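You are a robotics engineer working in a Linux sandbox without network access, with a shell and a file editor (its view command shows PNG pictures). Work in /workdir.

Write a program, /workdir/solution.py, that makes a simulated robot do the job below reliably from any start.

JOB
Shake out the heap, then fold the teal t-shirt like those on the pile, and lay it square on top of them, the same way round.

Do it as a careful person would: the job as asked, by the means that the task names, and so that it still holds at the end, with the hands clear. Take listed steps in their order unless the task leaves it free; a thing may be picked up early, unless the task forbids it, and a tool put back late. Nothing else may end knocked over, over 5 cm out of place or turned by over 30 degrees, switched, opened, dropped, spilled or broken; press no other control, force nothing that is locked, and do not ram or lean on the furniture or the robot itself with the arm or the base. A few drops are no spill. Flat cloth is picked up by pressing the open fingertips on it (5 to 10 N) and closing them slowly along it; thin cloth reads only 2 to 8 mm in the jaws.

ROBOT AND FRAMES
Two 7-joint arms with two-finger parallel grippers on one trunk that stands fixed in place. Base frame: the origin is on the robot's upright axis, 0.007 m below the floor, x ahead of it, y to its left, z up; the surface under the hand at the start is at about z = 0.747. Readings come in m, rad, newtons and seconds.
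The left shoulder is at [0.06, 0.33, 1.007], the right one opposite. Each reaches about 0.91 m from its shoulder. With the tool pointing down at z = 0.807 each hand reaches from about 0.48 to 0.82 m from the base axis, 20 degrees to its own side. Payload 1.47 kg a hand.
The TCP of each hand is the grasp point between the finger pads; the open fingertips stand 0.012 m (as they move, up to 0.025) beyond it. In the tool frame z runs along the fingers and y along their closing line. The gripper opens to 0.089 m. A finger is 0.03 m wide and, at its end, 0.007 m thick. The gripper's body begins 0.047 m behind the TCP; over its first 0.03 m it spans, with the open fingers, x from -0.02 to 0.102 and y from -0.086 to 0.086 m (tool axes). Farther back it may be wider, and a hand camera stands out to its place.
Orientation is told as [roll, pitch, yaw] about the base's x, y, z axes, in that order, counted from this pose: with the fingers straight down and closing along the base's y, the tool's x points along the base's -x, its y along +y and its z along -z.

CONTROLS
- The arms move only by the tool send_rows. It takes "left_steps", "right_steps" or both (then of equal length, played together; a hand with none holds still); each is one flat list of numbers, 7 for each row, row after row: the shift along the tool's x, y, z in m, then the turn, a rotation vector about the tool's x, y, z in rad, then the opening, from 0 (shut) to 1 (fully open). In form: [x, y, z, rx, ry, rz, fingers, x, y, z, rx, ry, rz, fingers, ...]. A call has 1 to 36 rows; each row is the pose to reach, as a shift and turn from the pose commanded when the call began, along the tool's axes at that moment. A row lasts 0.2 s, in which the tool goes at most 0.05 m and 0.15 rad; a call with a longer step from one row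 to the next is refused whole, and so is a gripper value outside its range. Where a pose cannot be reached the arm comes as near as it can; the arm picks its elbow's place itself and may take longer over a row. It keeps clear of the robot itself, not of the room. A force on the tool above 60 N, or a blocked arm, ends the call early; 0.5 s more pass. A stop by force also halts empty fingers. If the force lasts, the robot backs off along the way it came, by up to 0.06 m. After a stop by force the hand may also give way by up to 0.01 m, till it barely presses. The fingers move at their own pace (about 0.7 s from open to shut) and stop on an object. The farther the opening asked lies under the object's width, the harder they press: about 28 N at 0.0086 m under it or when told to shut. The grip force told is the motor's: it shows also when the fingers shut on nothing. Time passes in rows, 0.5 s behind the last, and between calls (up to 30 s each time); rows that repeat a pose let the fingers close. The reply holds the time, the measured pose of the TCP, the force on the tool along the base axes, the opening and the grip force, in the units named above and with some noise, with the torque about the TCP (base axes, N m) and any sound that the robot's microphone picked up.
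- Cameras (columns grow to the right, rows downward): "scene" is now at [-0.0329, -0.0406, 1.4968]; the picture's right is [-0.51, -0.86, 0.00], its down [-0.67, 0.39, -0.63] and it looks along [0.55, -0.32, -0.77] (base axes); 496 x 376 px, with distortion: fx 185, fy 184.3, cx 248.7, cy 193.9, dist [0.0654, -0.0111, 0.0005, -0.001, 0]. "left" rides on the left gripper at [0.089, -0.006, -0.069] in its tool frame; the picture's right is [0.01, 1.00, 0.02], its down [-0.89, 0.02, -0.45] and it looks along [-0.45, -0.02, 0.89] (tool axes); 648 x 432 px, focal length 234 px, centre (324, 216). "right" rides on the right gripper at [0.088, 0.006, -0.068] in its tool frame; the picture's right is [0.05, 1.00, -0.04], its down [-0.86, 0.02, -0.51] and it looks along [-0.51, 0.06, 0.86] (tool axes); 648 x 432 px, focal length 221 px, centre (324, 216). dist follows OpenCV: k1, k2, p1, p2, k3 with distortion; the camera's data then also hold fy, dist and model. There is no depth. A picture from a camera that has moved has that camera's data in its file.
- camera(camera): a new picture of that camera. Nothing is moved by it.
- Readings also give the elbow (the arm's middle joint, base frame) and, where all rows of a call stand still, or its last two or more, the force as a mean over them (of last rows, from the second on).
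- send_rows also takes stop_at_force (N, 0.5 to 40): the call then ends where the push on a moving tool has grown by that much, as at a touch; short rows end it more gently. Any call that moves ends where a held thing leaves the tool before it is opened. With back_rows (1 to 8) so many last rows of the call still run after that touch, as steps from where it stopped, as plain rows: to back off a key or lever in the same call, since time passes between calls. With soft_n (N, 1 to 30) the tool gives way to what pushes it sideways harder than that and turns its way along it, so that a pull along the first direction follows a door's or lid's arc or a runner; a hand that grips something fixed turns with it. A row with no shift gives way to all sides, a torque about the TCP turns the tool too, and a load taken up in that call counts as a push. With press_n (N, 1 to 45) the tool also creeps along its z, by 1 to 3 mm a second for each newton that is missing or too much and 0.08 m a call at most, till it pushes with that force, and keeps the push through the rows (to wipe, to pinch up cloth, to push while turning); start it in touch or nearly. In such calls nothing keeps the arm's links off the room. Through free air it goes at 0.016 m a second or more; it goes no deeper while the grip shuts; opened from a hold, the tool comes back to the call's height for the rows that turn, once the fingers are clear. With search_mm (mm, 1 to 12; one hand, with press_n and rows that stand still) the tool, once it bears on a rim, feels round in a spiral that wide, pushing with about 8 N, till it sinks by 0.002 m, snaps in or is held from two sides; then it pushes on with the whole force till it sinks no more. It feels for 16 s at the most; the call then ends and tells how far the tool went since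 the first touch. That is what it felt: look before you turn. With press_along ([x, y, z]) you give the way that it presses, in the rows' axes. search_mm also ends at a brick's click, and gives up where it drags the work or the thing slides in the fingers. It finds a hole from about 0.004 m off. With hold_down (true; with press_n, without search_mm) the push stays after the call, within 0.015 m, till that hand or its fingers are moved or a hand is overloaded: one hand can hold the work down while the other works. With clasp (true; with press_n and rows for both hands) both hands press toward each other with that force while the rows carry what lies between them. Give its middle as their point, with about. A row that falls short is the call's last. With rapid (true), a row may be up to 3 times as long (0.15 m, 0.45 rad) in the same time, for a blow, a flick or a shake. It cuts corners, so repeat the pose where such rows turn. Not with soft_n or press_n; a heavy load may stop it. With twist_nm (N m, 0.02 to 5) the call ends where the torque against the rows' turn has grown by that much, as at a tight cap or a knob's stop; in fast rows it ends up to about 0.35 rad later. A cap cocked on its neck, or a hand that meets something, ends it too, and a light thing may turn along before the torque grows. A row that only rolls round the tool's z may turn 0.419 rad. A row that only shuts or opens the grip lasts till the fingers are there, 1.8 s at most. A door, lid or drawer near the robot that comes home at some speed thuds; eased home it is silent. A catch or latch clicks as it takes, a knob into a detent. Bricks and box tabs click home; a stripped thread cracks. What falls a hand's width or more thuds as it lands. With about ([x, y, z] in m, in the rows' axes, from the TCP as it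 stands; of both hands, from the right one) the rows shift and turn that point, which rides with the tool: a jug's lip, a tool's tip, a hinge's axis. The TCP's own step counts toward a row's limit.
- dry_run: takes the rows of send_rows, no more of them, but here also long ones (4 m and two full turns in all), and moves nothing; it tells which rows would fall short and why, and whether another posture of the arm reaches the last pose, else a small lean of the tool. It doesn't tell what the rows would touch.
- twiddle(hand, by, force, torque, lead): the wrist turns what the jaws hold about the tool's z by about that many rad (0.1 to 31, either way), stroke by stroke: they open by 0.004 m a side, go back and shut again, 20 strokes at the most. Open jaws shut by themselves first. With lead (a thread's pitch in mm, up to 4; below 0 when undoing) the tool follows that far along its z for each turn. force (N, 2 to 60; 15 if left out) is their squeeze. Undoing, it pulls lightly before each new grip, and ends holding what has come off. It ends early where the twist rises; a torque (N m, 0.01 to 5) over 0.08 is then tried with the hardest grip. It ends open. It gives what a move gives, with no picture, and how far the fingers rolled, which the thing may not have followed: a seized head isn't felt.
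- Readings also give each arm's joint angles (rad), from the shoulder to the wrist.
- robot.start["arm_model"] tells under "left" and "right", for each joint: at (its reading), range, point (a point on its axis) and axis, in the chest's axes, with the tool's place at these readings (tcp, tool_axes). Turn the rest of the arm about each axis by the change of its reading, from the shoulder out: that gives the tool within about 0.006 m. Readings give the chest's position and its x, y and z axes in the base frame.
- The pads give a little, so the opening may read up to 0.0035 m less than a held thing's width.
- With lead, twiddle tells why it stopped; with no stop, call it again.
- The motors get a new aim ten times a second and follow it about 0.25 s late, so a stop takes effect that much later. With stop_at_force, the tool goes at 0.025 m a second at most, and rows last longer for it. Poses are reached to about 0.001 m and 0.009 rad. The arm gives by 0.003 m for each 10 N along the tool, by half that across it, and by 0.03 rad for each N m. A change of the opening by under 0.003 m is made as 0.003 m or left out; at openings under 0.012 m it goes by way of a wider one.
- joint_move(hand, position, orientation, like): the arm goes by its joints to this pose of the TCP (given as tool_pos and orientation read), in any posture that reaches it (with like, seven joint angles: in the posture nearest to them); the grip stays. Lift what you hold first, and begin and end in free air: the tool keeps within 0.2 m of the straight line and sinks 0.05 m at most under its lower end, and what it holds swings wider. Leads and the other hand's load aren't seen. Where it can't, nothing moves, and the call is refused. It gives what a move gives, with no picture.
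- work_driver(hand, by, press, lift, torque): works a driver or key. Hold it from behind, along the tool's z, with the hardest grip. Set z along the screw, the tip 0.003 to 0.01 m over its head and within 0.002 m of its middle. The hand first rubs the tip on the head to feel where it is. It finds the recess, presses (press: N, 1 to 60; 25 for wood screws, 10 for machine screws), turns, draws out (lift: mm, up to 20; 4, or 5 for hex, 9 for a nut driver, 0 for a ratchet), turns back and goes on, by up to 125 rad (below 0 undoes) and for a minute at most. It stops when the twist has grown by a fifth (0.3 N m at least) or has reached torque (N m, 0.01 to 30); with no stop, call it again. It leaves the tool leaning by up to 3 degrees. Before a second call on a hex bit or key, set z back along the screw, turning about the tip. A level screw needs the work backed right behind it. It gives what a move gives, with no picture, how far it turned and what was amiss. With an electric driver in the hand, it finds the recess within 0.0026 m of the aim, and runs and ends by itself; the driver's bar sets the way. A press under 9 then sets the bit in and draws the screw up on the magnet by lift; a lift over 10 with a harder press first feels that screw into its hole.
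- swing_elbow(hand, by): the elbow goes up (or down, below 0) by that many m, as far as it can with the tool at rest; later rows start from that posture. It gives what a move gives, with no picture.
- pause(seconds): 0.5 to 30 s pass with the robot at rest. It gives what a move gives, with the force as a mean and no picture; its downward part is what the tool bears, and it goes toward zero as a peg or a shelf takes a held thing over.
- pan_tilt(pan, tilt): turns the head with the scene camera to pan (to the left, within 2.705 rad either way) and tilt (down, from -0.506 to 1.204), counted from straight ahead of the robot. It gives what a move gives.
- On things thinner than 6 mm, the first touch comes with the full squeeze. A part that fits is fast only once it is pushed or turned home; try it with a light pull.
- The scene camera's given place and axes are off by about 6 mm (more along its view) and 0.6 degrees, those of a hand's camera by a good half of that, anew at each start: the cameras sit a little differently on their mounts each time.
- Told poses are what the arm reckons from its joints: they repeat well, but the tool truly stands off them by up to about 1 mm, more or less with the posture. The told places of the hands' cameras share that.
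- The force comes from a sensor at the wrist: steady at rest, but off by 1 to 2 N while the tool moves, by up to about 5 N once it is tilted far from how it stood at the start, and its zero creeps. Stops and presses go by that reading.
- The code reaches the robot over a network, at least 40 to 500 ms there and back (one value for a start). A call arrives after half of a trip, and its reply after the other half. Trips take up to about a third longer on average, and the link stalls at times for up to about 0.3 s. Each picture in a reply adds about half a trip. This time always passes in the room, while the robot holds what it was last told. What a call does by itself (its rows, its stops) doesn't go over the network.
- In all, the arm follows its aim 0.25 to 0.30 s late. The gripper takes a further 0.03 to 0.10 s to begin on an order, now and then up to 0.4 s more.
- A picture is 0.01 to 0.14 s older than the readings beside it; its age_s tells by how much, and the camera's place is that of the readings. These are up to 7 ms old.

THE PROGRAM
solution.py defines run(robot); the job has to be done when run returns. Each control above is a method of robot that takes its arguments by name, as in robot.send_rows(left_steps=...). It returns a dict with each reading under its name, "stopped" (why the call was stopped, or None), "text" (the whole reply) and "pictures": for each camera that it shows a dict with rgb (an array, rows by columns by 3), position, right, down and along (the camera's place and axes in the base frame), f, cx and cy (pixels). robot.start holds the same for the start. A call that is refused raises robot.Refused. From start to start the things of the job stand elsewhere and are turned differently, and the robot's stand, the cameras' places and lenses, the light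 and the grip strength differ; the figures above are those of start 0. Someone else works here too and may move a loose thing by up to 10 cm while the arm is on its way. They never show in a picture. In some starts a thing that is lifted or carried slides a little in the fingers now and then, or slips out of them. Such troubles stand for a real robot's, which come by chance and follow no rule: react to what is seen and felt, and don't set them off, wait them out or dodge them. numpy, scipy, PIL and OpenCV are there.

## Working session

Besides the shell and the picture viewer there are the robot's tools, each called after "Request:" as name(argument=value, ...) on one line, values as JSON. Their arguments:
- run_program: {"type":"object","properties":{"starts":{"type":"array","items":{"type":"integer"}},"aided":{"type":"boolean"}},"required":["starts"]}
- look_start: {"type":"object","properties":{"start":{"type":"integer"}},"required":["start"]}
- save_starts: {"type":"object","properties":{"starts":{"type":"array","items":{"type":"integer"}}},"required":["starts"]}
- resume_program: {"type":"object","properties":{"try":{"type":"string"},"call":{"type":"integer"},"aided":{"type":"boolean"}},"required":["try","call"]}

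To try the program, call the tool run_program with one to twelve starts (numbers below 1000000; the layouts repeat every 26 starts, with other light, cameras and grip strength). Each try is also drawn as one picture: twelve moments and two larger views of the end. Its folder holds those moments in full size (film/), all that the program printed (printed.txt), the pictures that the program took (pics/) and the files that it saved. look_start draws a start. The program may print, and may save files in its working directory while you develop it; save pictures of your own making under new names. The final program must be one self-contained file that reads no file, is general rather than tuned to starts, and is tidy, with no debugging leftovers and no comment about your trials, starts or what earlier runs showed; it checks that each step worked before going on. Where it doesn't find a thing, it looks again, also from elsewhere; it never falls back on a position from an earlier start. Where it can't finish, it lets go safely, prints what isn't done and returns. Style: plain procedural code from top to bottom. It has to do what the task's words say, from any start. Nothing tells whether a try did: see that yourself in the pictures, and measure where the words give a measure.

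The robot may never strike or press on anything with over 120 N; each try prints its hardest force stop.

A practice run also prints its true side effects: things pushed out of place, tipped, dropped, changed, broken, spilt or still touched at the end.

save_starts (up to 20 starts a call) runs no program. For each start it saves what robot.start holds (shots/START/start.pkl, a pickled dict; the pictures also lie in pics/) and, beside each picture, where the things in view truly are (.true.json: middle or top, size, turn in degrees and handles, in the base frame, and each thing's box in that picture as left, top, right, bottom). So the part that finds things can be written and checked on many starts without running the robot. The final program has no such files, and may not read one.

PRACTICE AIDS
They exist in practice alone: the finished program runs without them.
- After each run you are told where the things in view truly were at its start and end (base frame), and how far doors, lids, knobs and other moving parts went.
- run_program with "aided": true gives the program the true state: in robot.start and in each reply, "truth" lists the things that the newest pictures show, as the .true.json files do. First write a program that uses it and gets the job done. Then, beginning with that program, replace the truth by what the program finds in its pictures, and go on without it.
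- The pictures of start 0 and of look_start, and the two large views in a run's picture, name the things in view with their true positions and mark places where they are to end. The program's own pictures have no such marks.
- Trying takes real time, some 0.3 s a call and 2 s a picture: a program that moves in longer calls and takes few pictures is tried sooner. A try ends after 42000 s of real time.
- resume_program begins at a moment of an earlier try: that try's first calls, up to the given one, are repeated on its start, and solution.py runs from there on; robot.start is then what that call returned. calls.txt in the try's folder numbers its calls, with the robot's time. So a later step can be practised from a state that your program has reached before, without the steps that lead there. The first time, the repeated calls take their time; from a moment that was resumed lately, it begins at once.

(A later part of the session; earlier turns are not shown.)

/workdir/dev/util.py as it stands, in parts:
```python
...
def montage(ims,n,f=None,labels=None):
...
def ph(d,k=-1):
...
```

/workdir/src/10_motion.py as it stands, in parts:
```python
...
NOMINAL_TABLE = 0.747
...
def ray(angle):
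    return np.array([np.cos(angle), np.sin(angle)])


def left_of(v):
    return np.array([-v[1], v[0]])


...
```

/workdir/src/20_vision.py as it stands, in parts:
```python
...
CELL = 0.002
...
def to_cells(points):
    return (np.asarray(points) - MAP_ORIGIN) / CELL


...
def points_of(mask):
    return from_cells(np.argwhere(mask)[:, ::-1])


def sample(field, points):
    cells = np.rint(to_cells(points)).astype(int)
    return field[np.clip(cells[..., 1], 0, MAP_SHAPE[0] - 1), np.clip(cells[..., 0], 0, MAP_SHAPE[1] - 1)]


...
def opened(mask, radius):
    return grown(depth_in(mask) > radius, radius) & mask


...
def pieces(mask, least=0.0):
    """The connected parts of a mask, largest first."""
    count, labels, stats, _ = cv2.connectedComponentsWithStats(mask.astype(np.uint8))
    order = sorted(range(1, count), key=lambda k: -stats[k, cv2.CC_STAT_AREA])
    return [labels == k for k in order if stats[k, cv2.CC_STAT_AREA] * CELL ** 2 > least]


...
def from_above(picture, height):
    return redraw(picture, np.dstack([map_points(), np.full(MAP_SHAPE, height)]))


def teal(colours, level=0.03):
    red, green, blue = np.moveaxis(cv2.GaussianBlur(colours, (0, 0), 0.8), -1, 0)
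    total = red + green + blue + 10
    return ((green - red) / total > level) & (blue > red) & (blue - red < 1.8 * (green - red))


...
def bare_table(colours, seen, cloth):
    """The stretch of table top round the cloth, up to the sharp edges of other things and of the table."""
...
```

View /workdir/view/a.png

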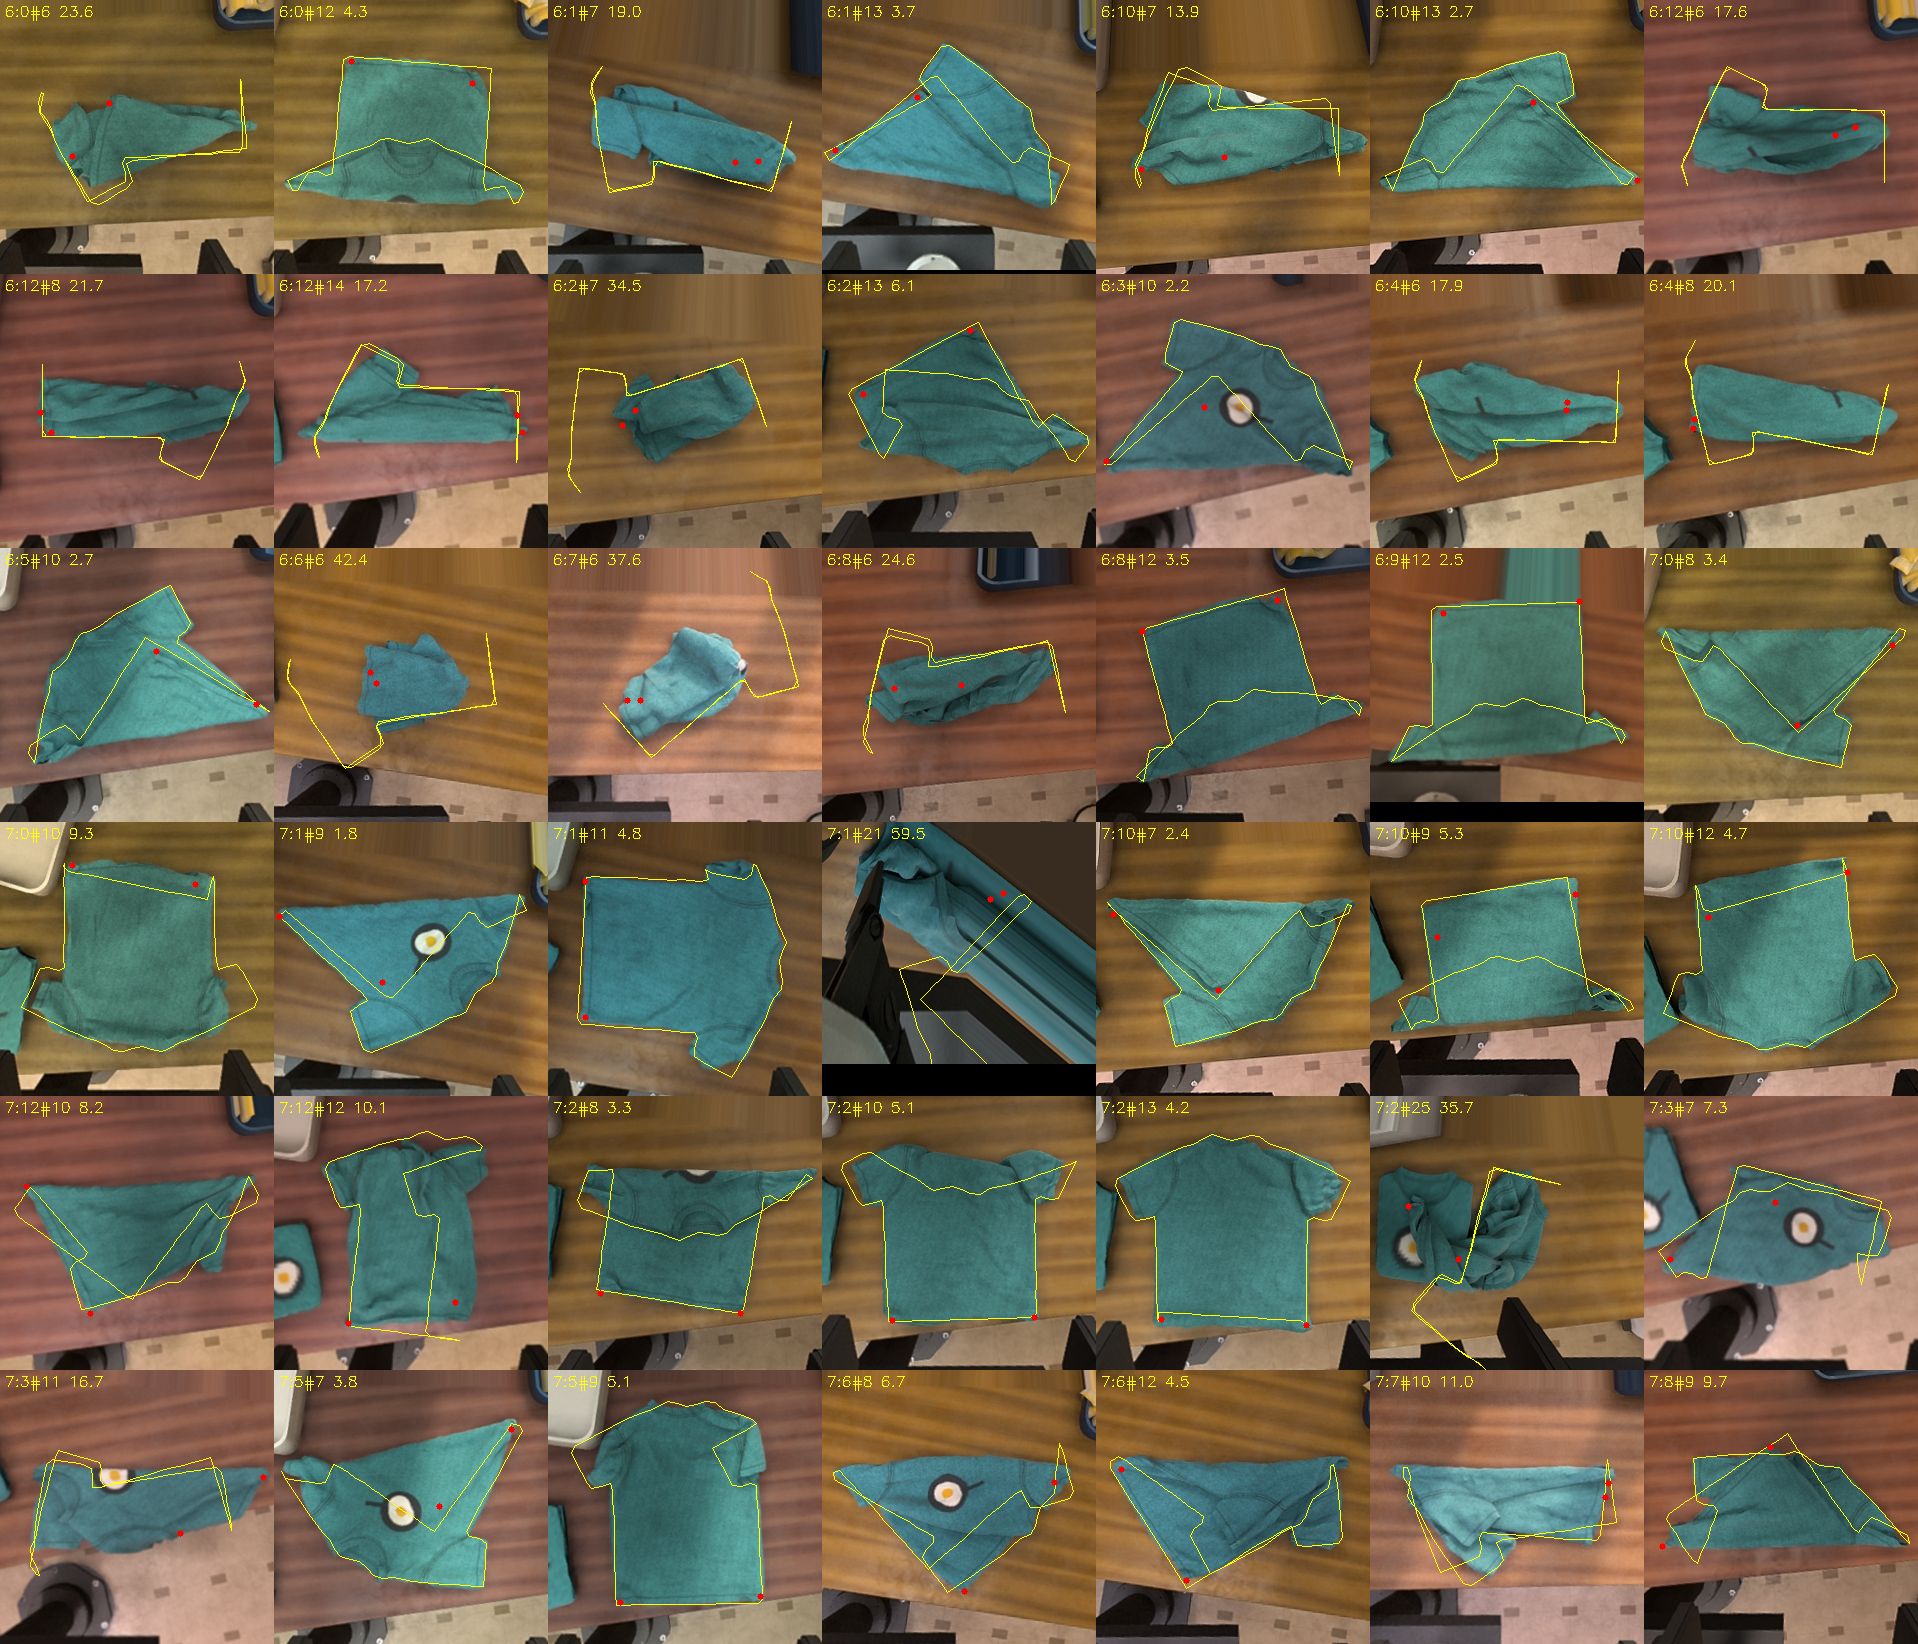

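```bash
cd /workdir && cat > dev/a.py <<'EOF'
from t_fit import *
def front_edge(views, things):
    """The table's side of the straight line, before the things on it, across which the colour changes most."""
    best = (0.0,)
    for angle in np.radians(np.arange(-20, 20.1, 0.5)):
        offsets = np.arange(0.1, (points_of(things)[::20] @ ray(angle)).min(), CELL)
        grid = offsets[:, None, None] * ray(angle) + np.linspace(-0.75, 0.1, 60)[:, None] * left_of(ray(angle))
        before, behind = grid - 0.006 * ray(angle), grid + 0.006 * ray(angle)
        steps = np.hstack([np.minimum(np.linalg.norm(sample(colours, before) - sample(colours, behind), axis=2), 50)
                           * (sample(seen, before) & sample(seen, behind)) for colours, seen in views]).mean(1)
        best = max(best, (steps.max() - np.median(steps), angle, offsets[np.argmax(steps)]))
    return best
ims=[];L=[]
for s in (0,1,2,3,4,5,6,7,8,9,10,12):
    V=[from_above(ph(f'007_start{s}',k)[1],NOMINAL_TABLE) for k in (1,2)]
    job=ph(f'007_start{s}',4)[0]
    t=time.time(); b=front_edge(V,job.pile.mask); print(s,np.array(b),time.time()-t)
    for k,(c,seen) in enumerate(V):
        if k and s not in (2,3): continue
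        th=np.any([ndimage.binary_fill_holes(piece) for piece in pieces(opened(teal(c) & seen, 0.006), 0.008)],axis=0)
        bare=bare_table(c,seen,th)
        im=(c*(0.5+0.5*seen[...,None])).astype('u1')
        cv2.drawContours(im,cv2.findContours(bare.astype('u1'),1,1)[0],-1,(255,255,0),2)
        cv2.polylines(im,[np.rint(to_cells([b[2]*ray(b[1])+k*left_of(ray(b[1])) for k in (-1,1)])).astype('i4')],False,(255,0,0),2)
        ims.append(cv2.resize(np.ascontiguousarray(im.transpose(1,0,2)[::-1,::-1]),None,fx=.45,fy=.45,interpolation=cv2.INTER_AREA));L.append(s)
montage(ims,5,'view/a.png',L)
EOF
python3 dev/a.py
```

```text
0 [19.386  0.052  0.246] 0.14709067344665527
1 [17.343 -0.157  0.256] 0.20145726203918457
2 [18.507  0.079  0.38 ] 0.19619035720825195
3 [36.975  0.227  0.296] 0.22434282302856445
4 [39.536  0.166  0.322] 0.20116639137268066
5 [24.642  0.131  0.266] 0.15891098976135254
6 [27.42  -0.157  0.316] 0.20470952987670898
7 [18.562  0.017  0.24 ] 0.1634979248046875
8 [22.904  0.096  0.244] 0.1809530258178711
9 [17.981 -0.122  0.24 ] 0.16273093223571777
10 [23.765  0.087  0.238] 0.16498804092407227
12 [37.252  0.131  0.314] 0.19908761978149414
```

View /workdir/view/a.png

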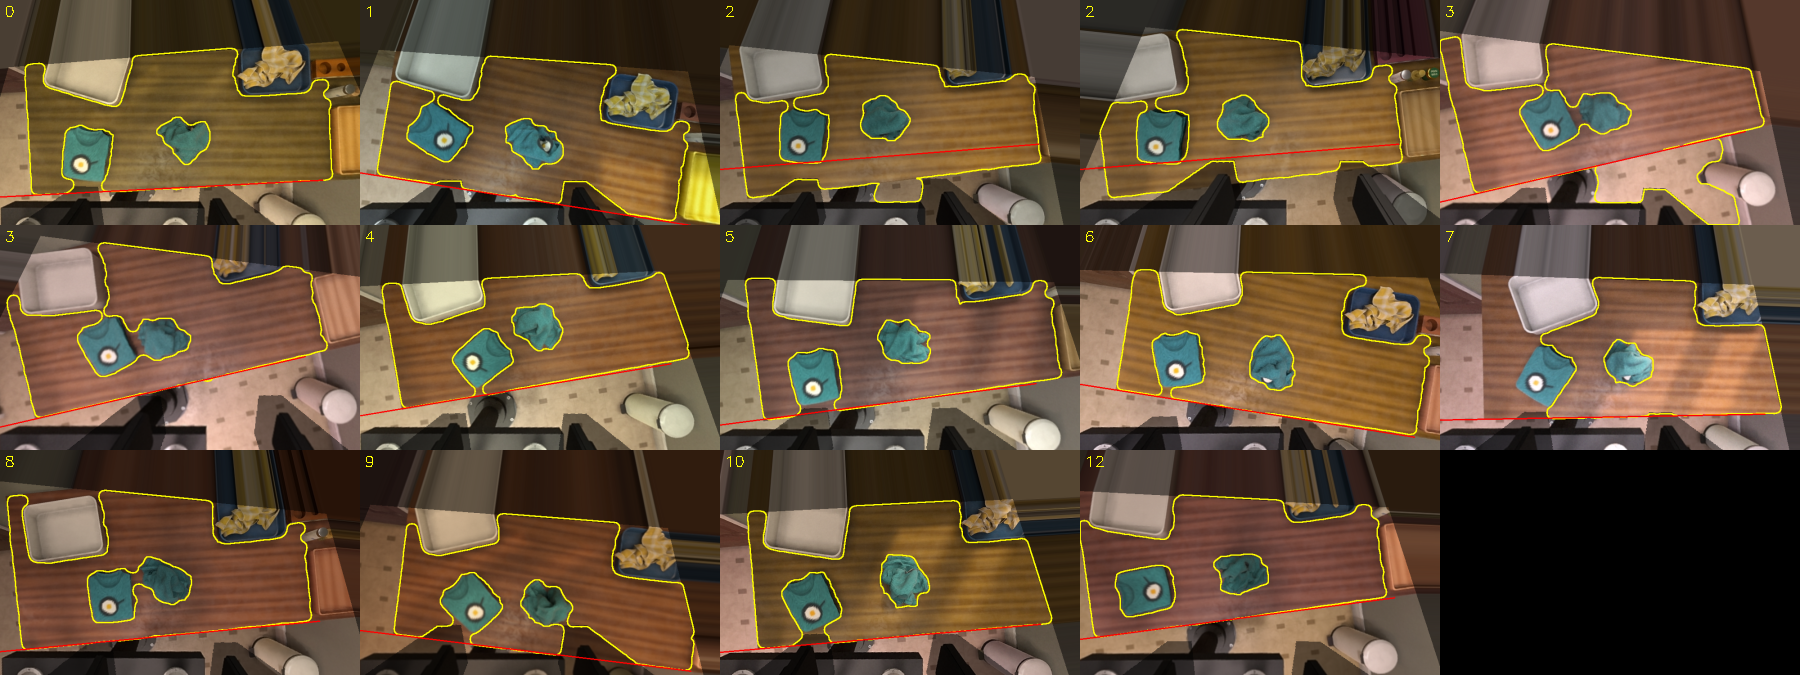

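```bash
cd /workdir && ls && cat build.sh && wc -l src/*.py dev/*.py && cat src/00* src/10_motion.py
```

```text
build.sh
dev
pics
runs
shots
solution.py
src
start0
view
#!/bin/bash
# ./build.sh [extra files]  -> solution.py with logging ; ./build.sh final -> clean
cd /workdir
if [ "$1" = final ]; then cat src/*.py | grep -v '#D$' > solution.py; else cat src/*.py "$@" dev/debug.py > solution.py; fi
python3 -c "exec(open('solution.py').read())" && wc -l solution.py
  170 src/10_motion.py
  293 src/20_vision.py
   69 src/25_fit.py
  330 src/30_unfold.py
   77 src/40_fold.py
   13 src/90_run.py
   26 dev/a.py
   21 dev/data.py
   50 dev/debug.py
   20 dev/e1.py
   67 dev/e2.py
   15 dev/e3.py
   56 dev/e4.py
   65 dev/e5.py
   90 dev/e6.py
   14 dev/ed.py
   64 dev/lib0.py
    8 dev/pinches.py
   12 dev/res.py
   24 dev/seq.py
   17 dev/show.py
   19 dev/t_fit.py
   18 dev/t_hang.py
   17 dev/t_survey.py
   39 dev/util.py
    5 dev/variant.py
   10 dev/x.py
 1609 total
"""Shake out a heaped t-shirt, fold it like those on the pile and lay it on top of them."""
from types import SimpleNamespace

import cv2
import numpy as np
from scipy import ndimage, optimize
from scipy.spatial import cKDTree
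from scipy.spatial.transform import Rotation

HANDS = ("left", "right")
SHOULDER = {"left": np.array([0.06, 0.33, 1.007]), "right": np.array([0.06, -0.33, 1.007])}
WRIST_REACH, WRIST_OFFSET, HAND_LENGTH = 0.649, 0.076, 0.247
FULL_GAP = 0.089
NOMINAL_TABLE = 0.747
PILE_HEIGHT = 0.036
FINGERS_DOWN = np.diag([1.0, -1.0, -1.0])
REST = {"left": (0.40, 0.25, 1.12), "right": (0.42, -0.50, 1.15)}


class Unfinished(Exception):
    """The job cannot go on."""


# ---------------------------------------------------------------- geometry

def unit(v):
    return np.asarray(v, float) / max(np.linalg.norm(v), 1e-9)


def heading(v):
    return float(np.arctan2(v[1], v[0]))


def ray(angle):
    return np.array([np.cos(angle), np.sin(angle)])


def left_of(v):
    return np.array([-v[1], v[0]])


def wrap(angle, period=2 * np.pi):
    return (angle + period / 2) % period - period / 2


def turned(points, angle):
    c, s = np.cos(angle), np.sin(angle)
    return np.asarray(points) @ np.array([[c, s], [-s, c]])


# ---------------------------------------------------------------- arm motion
# A pose is [x, y, z, yaw, tilt about x, tilt about y, finger gap]; yaw is the heading of the tool's x.

def axes(pose):
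    tilt = Rotation.from_rotvec([pose[4], pose[5], 0])
    return (tilt * Rotation.from_euler("z", pose[3])).as_matrix() @ FINGERS_DOWN


def where(job, hand):
    measured = Rotation.from_euler("xyz", job.reply[hand + "_orientation"]).as_matrix() @ np.diag([-1.0, 1, -1])
    tilt = unit(np.cross([0, 0, -1], measured[:, 2])) * np.arccos(np.clip(-measured[2, 2], -1, 1))
    yaw = heading(Rotation.from_rotvec(-tilt).apply(measured[:, 0]))
    yaw = job.yaw[hand] + wrap(yaw - job.yaw[hand])
    return np.array([*job.reply[hand + "_tool_pos"], yaw, *tilt[:2], job.gap[hand]])


def spare_reach(hand, point, lean, tilt):
    """How far the arm is from being stretched, with the fingers tilted toward the direction `lean`."""
    tilt = np.asarray(tilt, float)[..., None]
    along = np.sin(tilt) * np.array([*lean, 0]) + np.cos(tilt) * np.array([0, 0, -1])
    wrist = np.asarray(point) - HAND_LENGTH * along - SHOULDER[hand]
    axial = (wrist * along).sum(-1)
    radial = np.sqrt(np.maximum((wrist ** 2).sum(-1) - axial ** 2, 0))
    return WRIST_REACH - np.hypot(axial, radial - WRIST_OFFSET)


def pose_at(hand, point, yaw, gap, level=False, tilt=None):
    """The pose at a point, tilted no more than the reach needs; `level` keeps both fingertips equally high."""
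    lean = unit(np.asarray(point[:2]) - SHOULDER[hand][:2])
    if level or tilt is not None:
        lean = ray(yaw) * (1 if tilt is not None or ray(yaw) @ lean > 0 else -1)
    if tilt is None:
        tilts = np.linspace(0, 1.3, 40)
        tilt = tilts[np.argmax(np.minimum(spare_reach(hand, point, lean, tilts), 0.02) - 0.01 * tilts)]
    return np.array([*point, yaw, *(-tilt * left_of(lean)), gap])


def within_reach(hand, pose):
    """The pose, leaning farther outward if the arm needs that."""
    pose, lean = pose.copy(), unit(pose[:2] - SHOULDER[hand][:2])
    for _ in range(60):
        if spare_reach(hand, pose[:3], unit(left_of(pose[4:6])), np.hypot(*pose[4:6])) > 0.012:
            break
        pose[4:6] -= 0.01 * left_of(lean)
    return pose


def easy_yaw(hand, point, yaw):
    """Of the two yaws with the same closing line, the one in the middle of the wrist's range."""
    outward = heading(np.asarray(point[:2]) - SHOULDER[hand][:2])
    return outward + wrap(yaw - outward, np.pi)


def changed(pose, shift=(0, 0, 0), gap=None):
    return np.array([*(pose[:3] + shift), *pose[3:6], pose[6] if gap is None else gap])


def play(job, paths, **options):
    """Send one pose per row; tells whether all rows were played."""
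    count = len(next(iter(paths.values())))
    for first in range(0, count, 36):
        steps = {}
        for hand, path in paths.items():
            here = where(job, hand)
            frame = axes(here)
            steps[hand + "_steps"] = [
                float(value) for pose in path[first:first + 36] for value in (
                    *(frame.T @ (pose[:3] - here[:3])),
                    *Rotation.from_matrix(frame.T @ axes(pose)).as_rotvec(),
                    np.clip(pose[6] / FULL_GAP, 0, 1))]
        job.reply = job.robot.send_rows(**steps, **options)
        cut = bool(job.reply["stopped"]) or "out of reach" in job.reply["text"]
        for hand, path in paths.items():
            rows = np.array(path[first:first + 36])
            last = np.argmin(np.linalg.norm(rows[:, :3] - job.reply[hand + "_tool_pos"], axis=1)) if cut else -1
            job.yaw[hand], job.gap[hand] = rows[last, 3], rows[last, 6]
        log_move(job, paths, options)  #D
        if cut:
            return False
    return True


def glide(job, routes, step=0.045, **options):
    """Move through waypoints, the hands in step with each other, starting and ending softly."""
    routes = {hand: np.array([where(job, hand), *route]) for hand, route in routes.items()}
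    legs = np.array([np.diff(route, axis=0) for route in routes.values()])
    rows = np.max([np.linalg.norm(legs[..., :3], axis=2) / step,
                   (np.abs(legs[..., 3]) + np.linalg.norm(legs[..., 4:6], axis=2)) / 0.14,
                   np.abs(legs[..., 6]) / 0.025], axis=(0, 1))
    marks = np.concatenate([[0], np.cumsum(np.maximum(np.ceil(rows), 1))])
    times = np.unique([0.4, *np.arange(1, marks[-1] + 1), marks[-1] - 0.4])
    paths = {hand: np.array([np.interp(times, marks, column) for column in route.T]).T
             for hand, route in routes.items()}
    return play(job, paths, **options)


def unwind(job, hand):
    """Bring an empty hand to its resting place, elbow up and wrist in the middle of its range."""
    outward = heading(np.array(REST[hand]) - SHOULDER[hand])
    posture = [outward if hand == "right" else -outward, -0.4, 0, 2.0, 0, 1.5, 0]
    job.reply = job.robot.joint_move(hand=hand, position=list(REST[hand]),
                                     orientation=[0.0, 0.0, float(wrap(np.pi + outward))], like=posture)
    job.yaw[hand] = outward
    log_move(job, {hand: [where(job, hand)]}, {"joint": 1})  #D


def tip_drop(pose):
    """How far the lowest corner of the fingertips lies under the TCP."""
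    length = np.interp(pose[6], [0, 0.022, 0.044, 0.067, 0.089], [0.0255, 0.0265, 0.025, 0.021, 0.0135])
    tilt = np.hypot(pose[4], pose[5])
    return length * np.cos(tilt) + 0.012 * np.sin(tilt)


def tips_at(pose, height):
    return changed(pose, (0, 0, height + tip_drop(pose) - pose[2]))


def holds(job, hand):
    return job.gap[hand] == 0 and job.reply[hand + "_finger_gap"] > 0.0009
cat: 'src/00*': No such file or directory
```

```bash
cd /workdir && cat src/20_vision.py src/25_fit.py
```

```text
# ---------------------------------------------------------------- seeing
# Pictures are redrawn onto a map of the table, whose columns run along x and whose rows run along y.

CELL = 0.002
MAP_ORIGIN = np.array([0.10, -1.15])
MAP_SHAPE = (800, 500)


def to_cells(points):
    return (np.asarray(points) - MAP_ORIGIN) / CELL


def from_cells(cells):
    return np.asarray(cells) * CELL + MAP_ORIGIN


def map_points():
    return from_cells(np.dstack(np.meshgrid(np.arange(MAP_SHAPE[1]), np.arange(MAP_SHAPE[0]))))


def points_of(mask):
    return from_cells(np.argwhere(mask)[:, ::-1])


def sample(field, points):
    cells = np.rint(to_cells(points)).astype(int)
    return field[np.clip(cells[..., 1], 0, MAP_SHAPE[0] - 1), np.clip(cells[..., 0], 0, MAP_SHAPE[1] - 1)]


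def depth_in(mask):
    return cv2.distanceTransform(np.pad(mask, 1).astype(np.uint8), cv2.DIST_L2, 5)[1:-1, 1:-1] * CELL


def distance_to(mask):
    return np.minimum(cv2.distanceTransform((~mask).astype(np.uint8), cv2.DIST_L2, 5), 1e4) * CELL


def grown(mask, radius):
    return distance_to(mask) <= radius


def opened(mask, radius):
    return grown(depth_in(mask) > radius, radius) & mask


def area(mask):
    return mask.sum() * CELL ** 2


def pieces(mask, least=0.0):
    """The connected parts of a mask, largest first."""
    count, labels, stats, _ = cv2.connectedComponentsWithStats(mask.astype(np.uint8))
    order = sorted(range(1, count), key=lambda k: -stats[k, cv2.CC_STAT_AREA])
    return [labels == k for k in order if stats[k, cv2.CC_STAT_AREA] * CELL ** 2 > least]


def outline(mask):
    contours = cv2.findContours(mask.astype(np.uint8), cv2.RETR_EXTERNAL, cv2.CHAIN_APPROX_NONE)[0]
    return from_cells(max(contours, key=len)[:, 0])


def filled(polygon):
    corners = np.rint(to_cells(polygon)).astype(np.int32)
    return cv2.fillPoly(np.zeros(MAP_SHAPE, np.uint8), [corners], 1) > 0


def hull(mask):
    return filled(cv2.convexHull(points_of(mask).astype(np.float32))[:, 0])


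def pixels(picture, points):
    offset = np.asarray(points) - picture["position"]
    depth = np.maximum(offset @ picture["along"], 1e-3)
    x, y = offset @ picture["right"] / depth, offset @ picture["down"] / depth
    k1, k2 = picture.get("dist", (0, 0))[:2]
    square = np.minimum(x * x + y * y, 3)
    bulge = 1 + k1 * square + k2 * square ** 2
    return np.stack([picture["cx"] + picture["f"] * x * bulge,
                     picture["cy"] + picture.get("fy", picture["f"]) * y * bulge], -1).astype(np.float32)


def unhidden(picture, pose):
    """The pixels of a hand's picture that its own gripper does not cover."""
    clear = np.ones(picture["rgb"].shape[:2], np.uint8)
    clear[int(picture["cy"] + 0.62 * picture["f"]):] = 0
    half = pose[6] / 2
    for side in (-1, 1):
        finger = np.array([(x, side * y, z) for x in (-0.02, 0.02) for y, z in (
            (half - 0.005, 0.02), (half + 0.013, 0.02), (half - 0.005, -0.05), (half + 0.04, -0.05))])
        shape = cv2.convexHull(pixels(picture, pose[:3] + finger @ axes(pose).T))
        cv2.fillConvexPoly(clear, shape.astype(np.int32), 0)
    return clear


def redraw(picture, points):
    """The picture's colours at a grid of points in the room, and which of them it shows."""
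    spots = pixels(picture, points)
    clear = picture.get("clear", np.ones(picture["rgb"].shape[:2], np.uint8))
    colours = cv2.remap(np.ascontiguousarray(picture["rgb"]), spots, None, cv2.INTER_LINEAR,
                        borderMode=cv2.BORDER_REPLICATE)
    return colours.astype(np.float32), cv2.remap(clear, spots, None, cv2.INTER_NEAREST) > 0


def from_above(picture, height):
    return redraw(picture, np.dstack([map_points(), np.full(MAP_SHAPE, height)]))


def teal(colours, level=0.03):
    red, green, blue = np.moveaxis(cv2.GaussianBlur(colours, (0, 0), 0.8), -1, 0)
    total = red + green + blue + 10
    return ((green - red) / total > level) & (blue > red) & (blue - red < 1.8 * (green - red))


def blueness(colours, mask):
    red, green, blue = np.median(colours[mask], axis=0)
    return (blue - red) / max(green - red, 1)


def print_in(colours, cloth):
    """The light part of the chest print, where the cloth shows it."""
    plain = np.median(colours[cloth], axis=0)
    light = (depth_in(cloth) > 0.006) & (colours[..., 0] > 1.15 * plain[1]) & (colours[..., 1] > 1.15 * plain[1])
    return opened(light, 0.003)


def bare_table(colours, seen, cloth):
    """The stretch of table top round the cloth, up to the sharp edges of other things and of the table."""
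    smooth = cv2.GaussianBlur(colours, (0, 0), 2.2) + 12
    shares = smooth / smooth.sum(2, keepdims=True)
    light = np.log(smooth.sum(2))
    tint = np.sqrt(sum((slope ** 2).sum(2) for slope in np.gradient(shares, axis=(0, 1))))
    slopes = np.dstack(np.gradient(light))
    around = grown(cloth, 0.08) & ~grown(cloth, 0.02) & seen
    plain = slopes[around & (tint < 2 * np.median(tint[around]))]
    spread, directions = np.linalg.eigh(np.cov(plain.T))
    shade = np.linalg.norm(slopes @ directions / np.maximum(5 * np.sqrt(spread), 0.02), axis=2)
    edges = np.zeros(MAP_SHAPE, bool)
    for piece in pieces((tint > max(0.0022, 3.5 * np.median(tint[around]))) | (shade > 1), 0.0005):
        edges |= piece
    inner = pieces(depth_in(seen & ~edges & ~cloth) > 0.02, 0.01)
    return grown(max(inner, key=lambda piece: (piece & around).sum()), 0.026) if inner else seen & False


def photo(job, hand):
    picture = dict(job.robot.camera(camera=hand)["pictures"][hand])
    picture["clear"] = unhidden(picture, changed(where(job, hand), gap=job.reply[hand + "_finger_gap"]))
    log_photo(job, hand, picture)  #D
    return picture


def camera_mount(job, hand):
    """Where a hand's camera sits in the tool's frame, and the tilt that points its clear view straight down."""
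    picture, pose = job.robot.start["pictures"].get(hand) or photo(job, hand), where(job, hand)
    lens = (picture["position"] - pose[:3]) @ axes(pose)
    top_row = (picture["along"] - picture["down"] * picture["cy"] / picture["f"]) @ axes(pose)
    aim = unit(top_row) + unit(np.array([0, 0, 0.012]) - lens)
    return lens, np.arctan2(-aim[0], aim[2])


def view_pose(job, centre, height):
    """The pose of the right hand that brings its camera over `centre`, as nearly as the arm reaches."""
    lens, tilt = job.mount
    pose = pose_at("right", [*centre, job.table + height], 0.0, FULL_GAP, tilt=tilt)
    pose[:3] -= axes(pose) @ lens
    pose[0] = max(pose[0], 0.27)
    while spare_reach("right", pose[:3], (1, 0), tilt) < 0.02:
        pose[:3] += 0.01 * unit(SHOULDER["right"] - pose[:3])
    return pose


def lifted_clear(job, hand):
    here = where(job, hand)
    return changed(here, (0, 0, max(0.0, job.table + 0.14 - here[2])))


def look(job, centre, height):
    glide(job, {"right": [lifted_clear(job, "right"), view_pose(job, centre, height)]})
    return photo(job, "right")


def shirt_in(job, picture, above=0.005):
    """The loose shirt as a picture shows it on the table, or None."""
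    colours, seen = from_above(picture, job.table + above)
    pile = grown(job.pile.mask, 0.008)
    lens = picture["position"]
    scale = (lens[2] - job.table - above) / (lens[2] - job.pile.top)
    pile = hull(pile | filled(lens[:2] + (outline(pile) - lens[:2]) * scale))
    found = pieces(opened(teal(colours) & seen & ~pile & (job.room > -0.05), 0.003), 0.001)
    if not found:
        return None
    mask = ndimage.binary_fill_holes(found[0])
    return SimpleNamespace(mask=mask, colours=colours, seen=seen & ~pile, print=print_in(colours, mask),
                           centre=points_of(mask).mean(0), whole=not (grown(mask, 0.006) & ~seen).any())


def find_shirt(job, height=0.5):
    """Look where the shirt was last, and from elsewhere if that does not show all of it."""
    places = [job.shirt_at, job.middle, job.middle + (0, -0.25), job.middle + (-0.15, 0.1)]
    shirt = None
    for _ in range(4):
        shirt = shirt_in(job, look(job, places.pop(0), height)) or shirt
        if shirt and shirt.whole:
            break
        places, height = ([shirt.centre] if shirt else []) + places, 0.58
    if not shirt:
        raise Unfinished("the t-shirt is not to be seen on the table")
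    job.shirt_at = shirt.centre
    return shirt


def folded_shape(mask, printed):
    """Middle, heading toward the collar, length and width of a folded shirt that lies print up."""
    edge = outline(mask)
    centre, _, degrees = cv2.minAreaRect(edge.astype(np.float32))
    away = centre - points_of(printed).mean(0)
    angle = max(np.radians(degrees + 90 * np.arange(4)), key=lambda a: ray(a) @ away)
    for _ in range(2):
        local = turned(edge - centre, -angle)
        sides = local[np.abs(local[:, 0]) < 0.33 * np.ptp(local[:, 0])]
        angle += np.mean([np.arctan(np.polyfit(*sides[sides[:, 1] * side > 0].T, 1)[0]) for side in (-1, 1)])
    local = turned(edge, -angle)
    low, high = np.percentile(local, [2, 98], axis=0)
    return SimpleNamespace(mask=mask, centre=turned((low + high) / 2, angle), angle=wrap(angle),
                           length=high[0] - low[0], width=high[1] - low[1])


# ---------------------------------------------------------------- the table and what is on it

def pile_likeness(colours, mask):
    box = cv2.minAreaRect(outline(mask).astype(np.float32))[1]
    return area(mask) / (box[0] * box[1]) + min(area(print_in(colours, mask)) / area(mask), 0.08) * 5


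def survey(job):
    """Map the free table, the pile and the heap from several views."""
    bare, views = np.zeros(MAP_SHAPE, bool), []
    for centre in ((0.50, -0.25), (0.58, -0.50), (0.62, -0.15), (0.45, -0.45)):
        colours, seen = from_above(look(job, centre, 0.6), job.table)
        things = [ndimage.binary_fill_holes(piece) for piece in pieces(opened(teal(colours) & seen, 0.006), 0.008)]
        things = [thing for thing in things if blueness(colours, thing) < 1.48]
        if things:
            bare |= bare_table(colours, seen, np.any(things, axis=0))
        if len(things) >= 2:
            things.sort(key=lambda thing: -pile_likeness(colours, thing))
            heap = min(things[1:], key=lambda thing: abs(blueness(colours, thing) - blueness(colours, things[0])))
            views.append((things[0], heap))
        if len(views) == 2:
            break
    if not views or not bare.any():
        raise Unfinished("the heap and the pile are not both to be seen")
    pile, heap = (np.any(masks, axis=0) for masks in zip(*views))
    job.top = hull(bare | pile | heap)
    things = opened(job.top & ~bare & ~grown(pile | heap, 0.03), 0.012)
    job.free = job.top & ~np.any([np.zeros(MAP_SHAPE, bool), *pieces(things, 0.008)], axis=0)
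    job.shirt_at = points_of(heap).mean(0)
    reachable = np.linalg.norm(map_points() - SHOULDER["right"][:2], axis=2) < 0.62
    job.middle = from_cells(np.unravel_index(np.argmax(depth_in(job.free & ~pile) * reachable), MAP_SHAPE)[::-1])
    touch_table(job, from_cells(np.unravel_index(np.argmax(depth_in(bare & ~heap) * reachable), MAP_SHAPE)[::-1]))
    find_pile(job, points_of(views[0][0]).mean(0))


def touch_table(job, spot):
    above = pose_at("right", [*spot, job.table + 0.06], 0.0, 0.04)
    glide(job, {"right": [changed(above, (0, 0, 0.12)), above]})
    if glide(job, {"right": [changed(above, (0, 0, -0.075))]}, stop_at_force=4):
        raise Unfinished("the table is not felt where it was seen")
    play(job, {"right": [where(job, "right")] * 3}, press_n=5)
    here = where(job, "right")
    job.table = here[2] - tip_drop(here) + 0.001


def find_pile(job, near):
    """Measure the pile from straight above, and note how much room is left round it."""
    top = job.table + PILE_HEIGHT
    for height in (0.36, 0.45, 0.55):
        colours, seen = from_above(look(job, near, height), top)
        things = [ndimage.binary_fill_holes(piece) for piece in pieces(opened(teal(colours) & seen, 0.006), 0.01)]
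        things = [thing for thing in things if area(print_in(colours, thing)) > 0.001]
        if not things:
            continue
        mask = min(things, key=lambda thing: np.linalg.norm(points_of(thing).mean(0) - near))
        near = points_of(mask).mean(0)
        if not (grown(mask, 0.006) & ~seen).any():
            job.pile = folded_shape(mask, print_in(colours, mask))
            job.pile.top = top
            free = job.free & ~mask
            job.room = depth_in(free) - distance_to(free)
            job.gangway = distance_to(job.top & ~free) - depth_in(job.top & ~free)
            log_map(job, "pile", colours, [mask, free], [job.pile.centre, job.pile.centre + 0.1 * ray(job.pile.angle)])  #D
            return
    raise Unfinished("the pile is not to be seen")


# ---------------------------------------------------------------- the cut of a t-shirt
# In the shirt's own frame x runs from the hem to the collar and y across; the origin is the body's middle.

HALF_CUT = np.array([(0.202, 0), (0.215, 0.052), (0.200, 0.066), (0.172, 0.140),
                     (0.115, 0.250), (0.030, 0.207), (0.043, 0.160), (-0.215, 0.157)])
CUT = np.vstack([HALF_CUT, HALF_CUT[:0:-1] * (1, -1)])
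CORNERS = {(name, side): HALF_CUT[index] * (1, side) for name, index in (("sleeve", 4), ("hem", 7)) for side in (1, -1)}
CUT_AT = from_cells(MAP_SHAPE[::-1]) / 2 + MAP_ORIGIN / 2
CUT_MASK = filled(CUT + CUT_AT)
CUT_DISTANCE = distance_to(CUT_MASK) - depth_in(CUT_MASK)
CUT_EDGE = outline(CUT_MASK)[::10] - CUT_AT


def smooth_sample(field, points):
    return ndimage.map_coordinates(field, to_cells(points).T[::-1], order=1, mode="nearest")


def mirrored(points, crease):
    """How far points lie beyond a crease (normal's heading, offset), and their mirror images in it."""
    beyond = points @ ray(crease[0]) - crease[1]
    return beyond, points - 2 * beyond[..., None] * ray(crease[0])


def misfits(edge, outside, centre, angle, crease, read):
    """Distances between a seen outline and the cut, laid at `centre` and `angle` and folded over at `crease`."""
    centre = np.asarray(centre)[..., None, :]
    beyond, image = mirrored(edge, crease)
    layers = [read(CUT_DISTANCE, turned(points - centre, -angle) + CUT_AT) for points in (edge, image)]
    model = turned(CUT_EDGE, angle) + centre
    over, image = mirrored(model, crease)
    sticking_out = read(outside, np.where(over[..., None] > 0, image, model))
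    return np.concatenate([np.maximum(beyond, np.minimum(*layers)), sticking_out], -1)


def fit_cut(shirt, creased):
    """The best match of the cut to the shirt's outline, lying open or with one crease."""
    edge = outline(shirt.mask)
    creases = [(0.0, 9.0)]
    if creased:
        normals = np.radians(np.arange(0, 360, 3))
        offsets = edge @ ray(normals)
        rims = np.percentile(offsets, 90, axis=0)
        straight = np.exp(-((offsets - rims) / 0.015) ** 2).sum(0)
        peaks = np.flatnonzero(straight == ndimage.maximum_filter1d(straight, 11, mode="wrap"))
        creases = [(normals[k], rims[k]) for k in peaks[np.argsort(-straight[peaks])[:4]]]
    edge, outside = edge[::max(len(edge) // 80, 1)], distance_to(shirt.mask)
    shifts = np.arange(-0.14, 0.141, 0.02) if creased else np.arange(-0.04, 0.041, 0.02)
    centres = shirt.centre + np.dstack(np.meshgrid(shifts, shifts)).reshape(-1, 2)
    guesses = []
    for crease in creases:
        kept = centres[mirrored(centres, crease)[0] < 0.03]
        for angle in np.radians(np.arange(0, 360, 10)):
            cost = np.abs(misfits(edge, outside, kept, angle, crease, sample)).mean(1)
            guesses.append((cost.min(), *kept[np.argmin(cost)], angle, *(crease if creased else ())))
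    fits = [optimize.least_squares(
        lambda p: misfits(edge, outside, p[:2], p[2], p[3:] if creased else creases[0], smooth_sample),
        guess[1:], loss="soft_l1", f_scale=0.005, diff_step=1e-3, max_nfev=25) for guess in sorted(guesses)[:8]]
    best = min(fits, key=lambda fit: fit.cost)
    return SimpleNamespace(centre=best.x[:2], angle=wrap(best.x[2]), crease=best.x[3:] if creased else creases[0],
                           error=np.abs(best.fun).mean())


def placed(fit, points):
    """Where points of the cut lie on the table."""
    points = turned(points, fit.angle) + fit.centre
    over, image = mirrored(points, fit.crease)
    return np.where(over[..., None] > 0, image, points)
```

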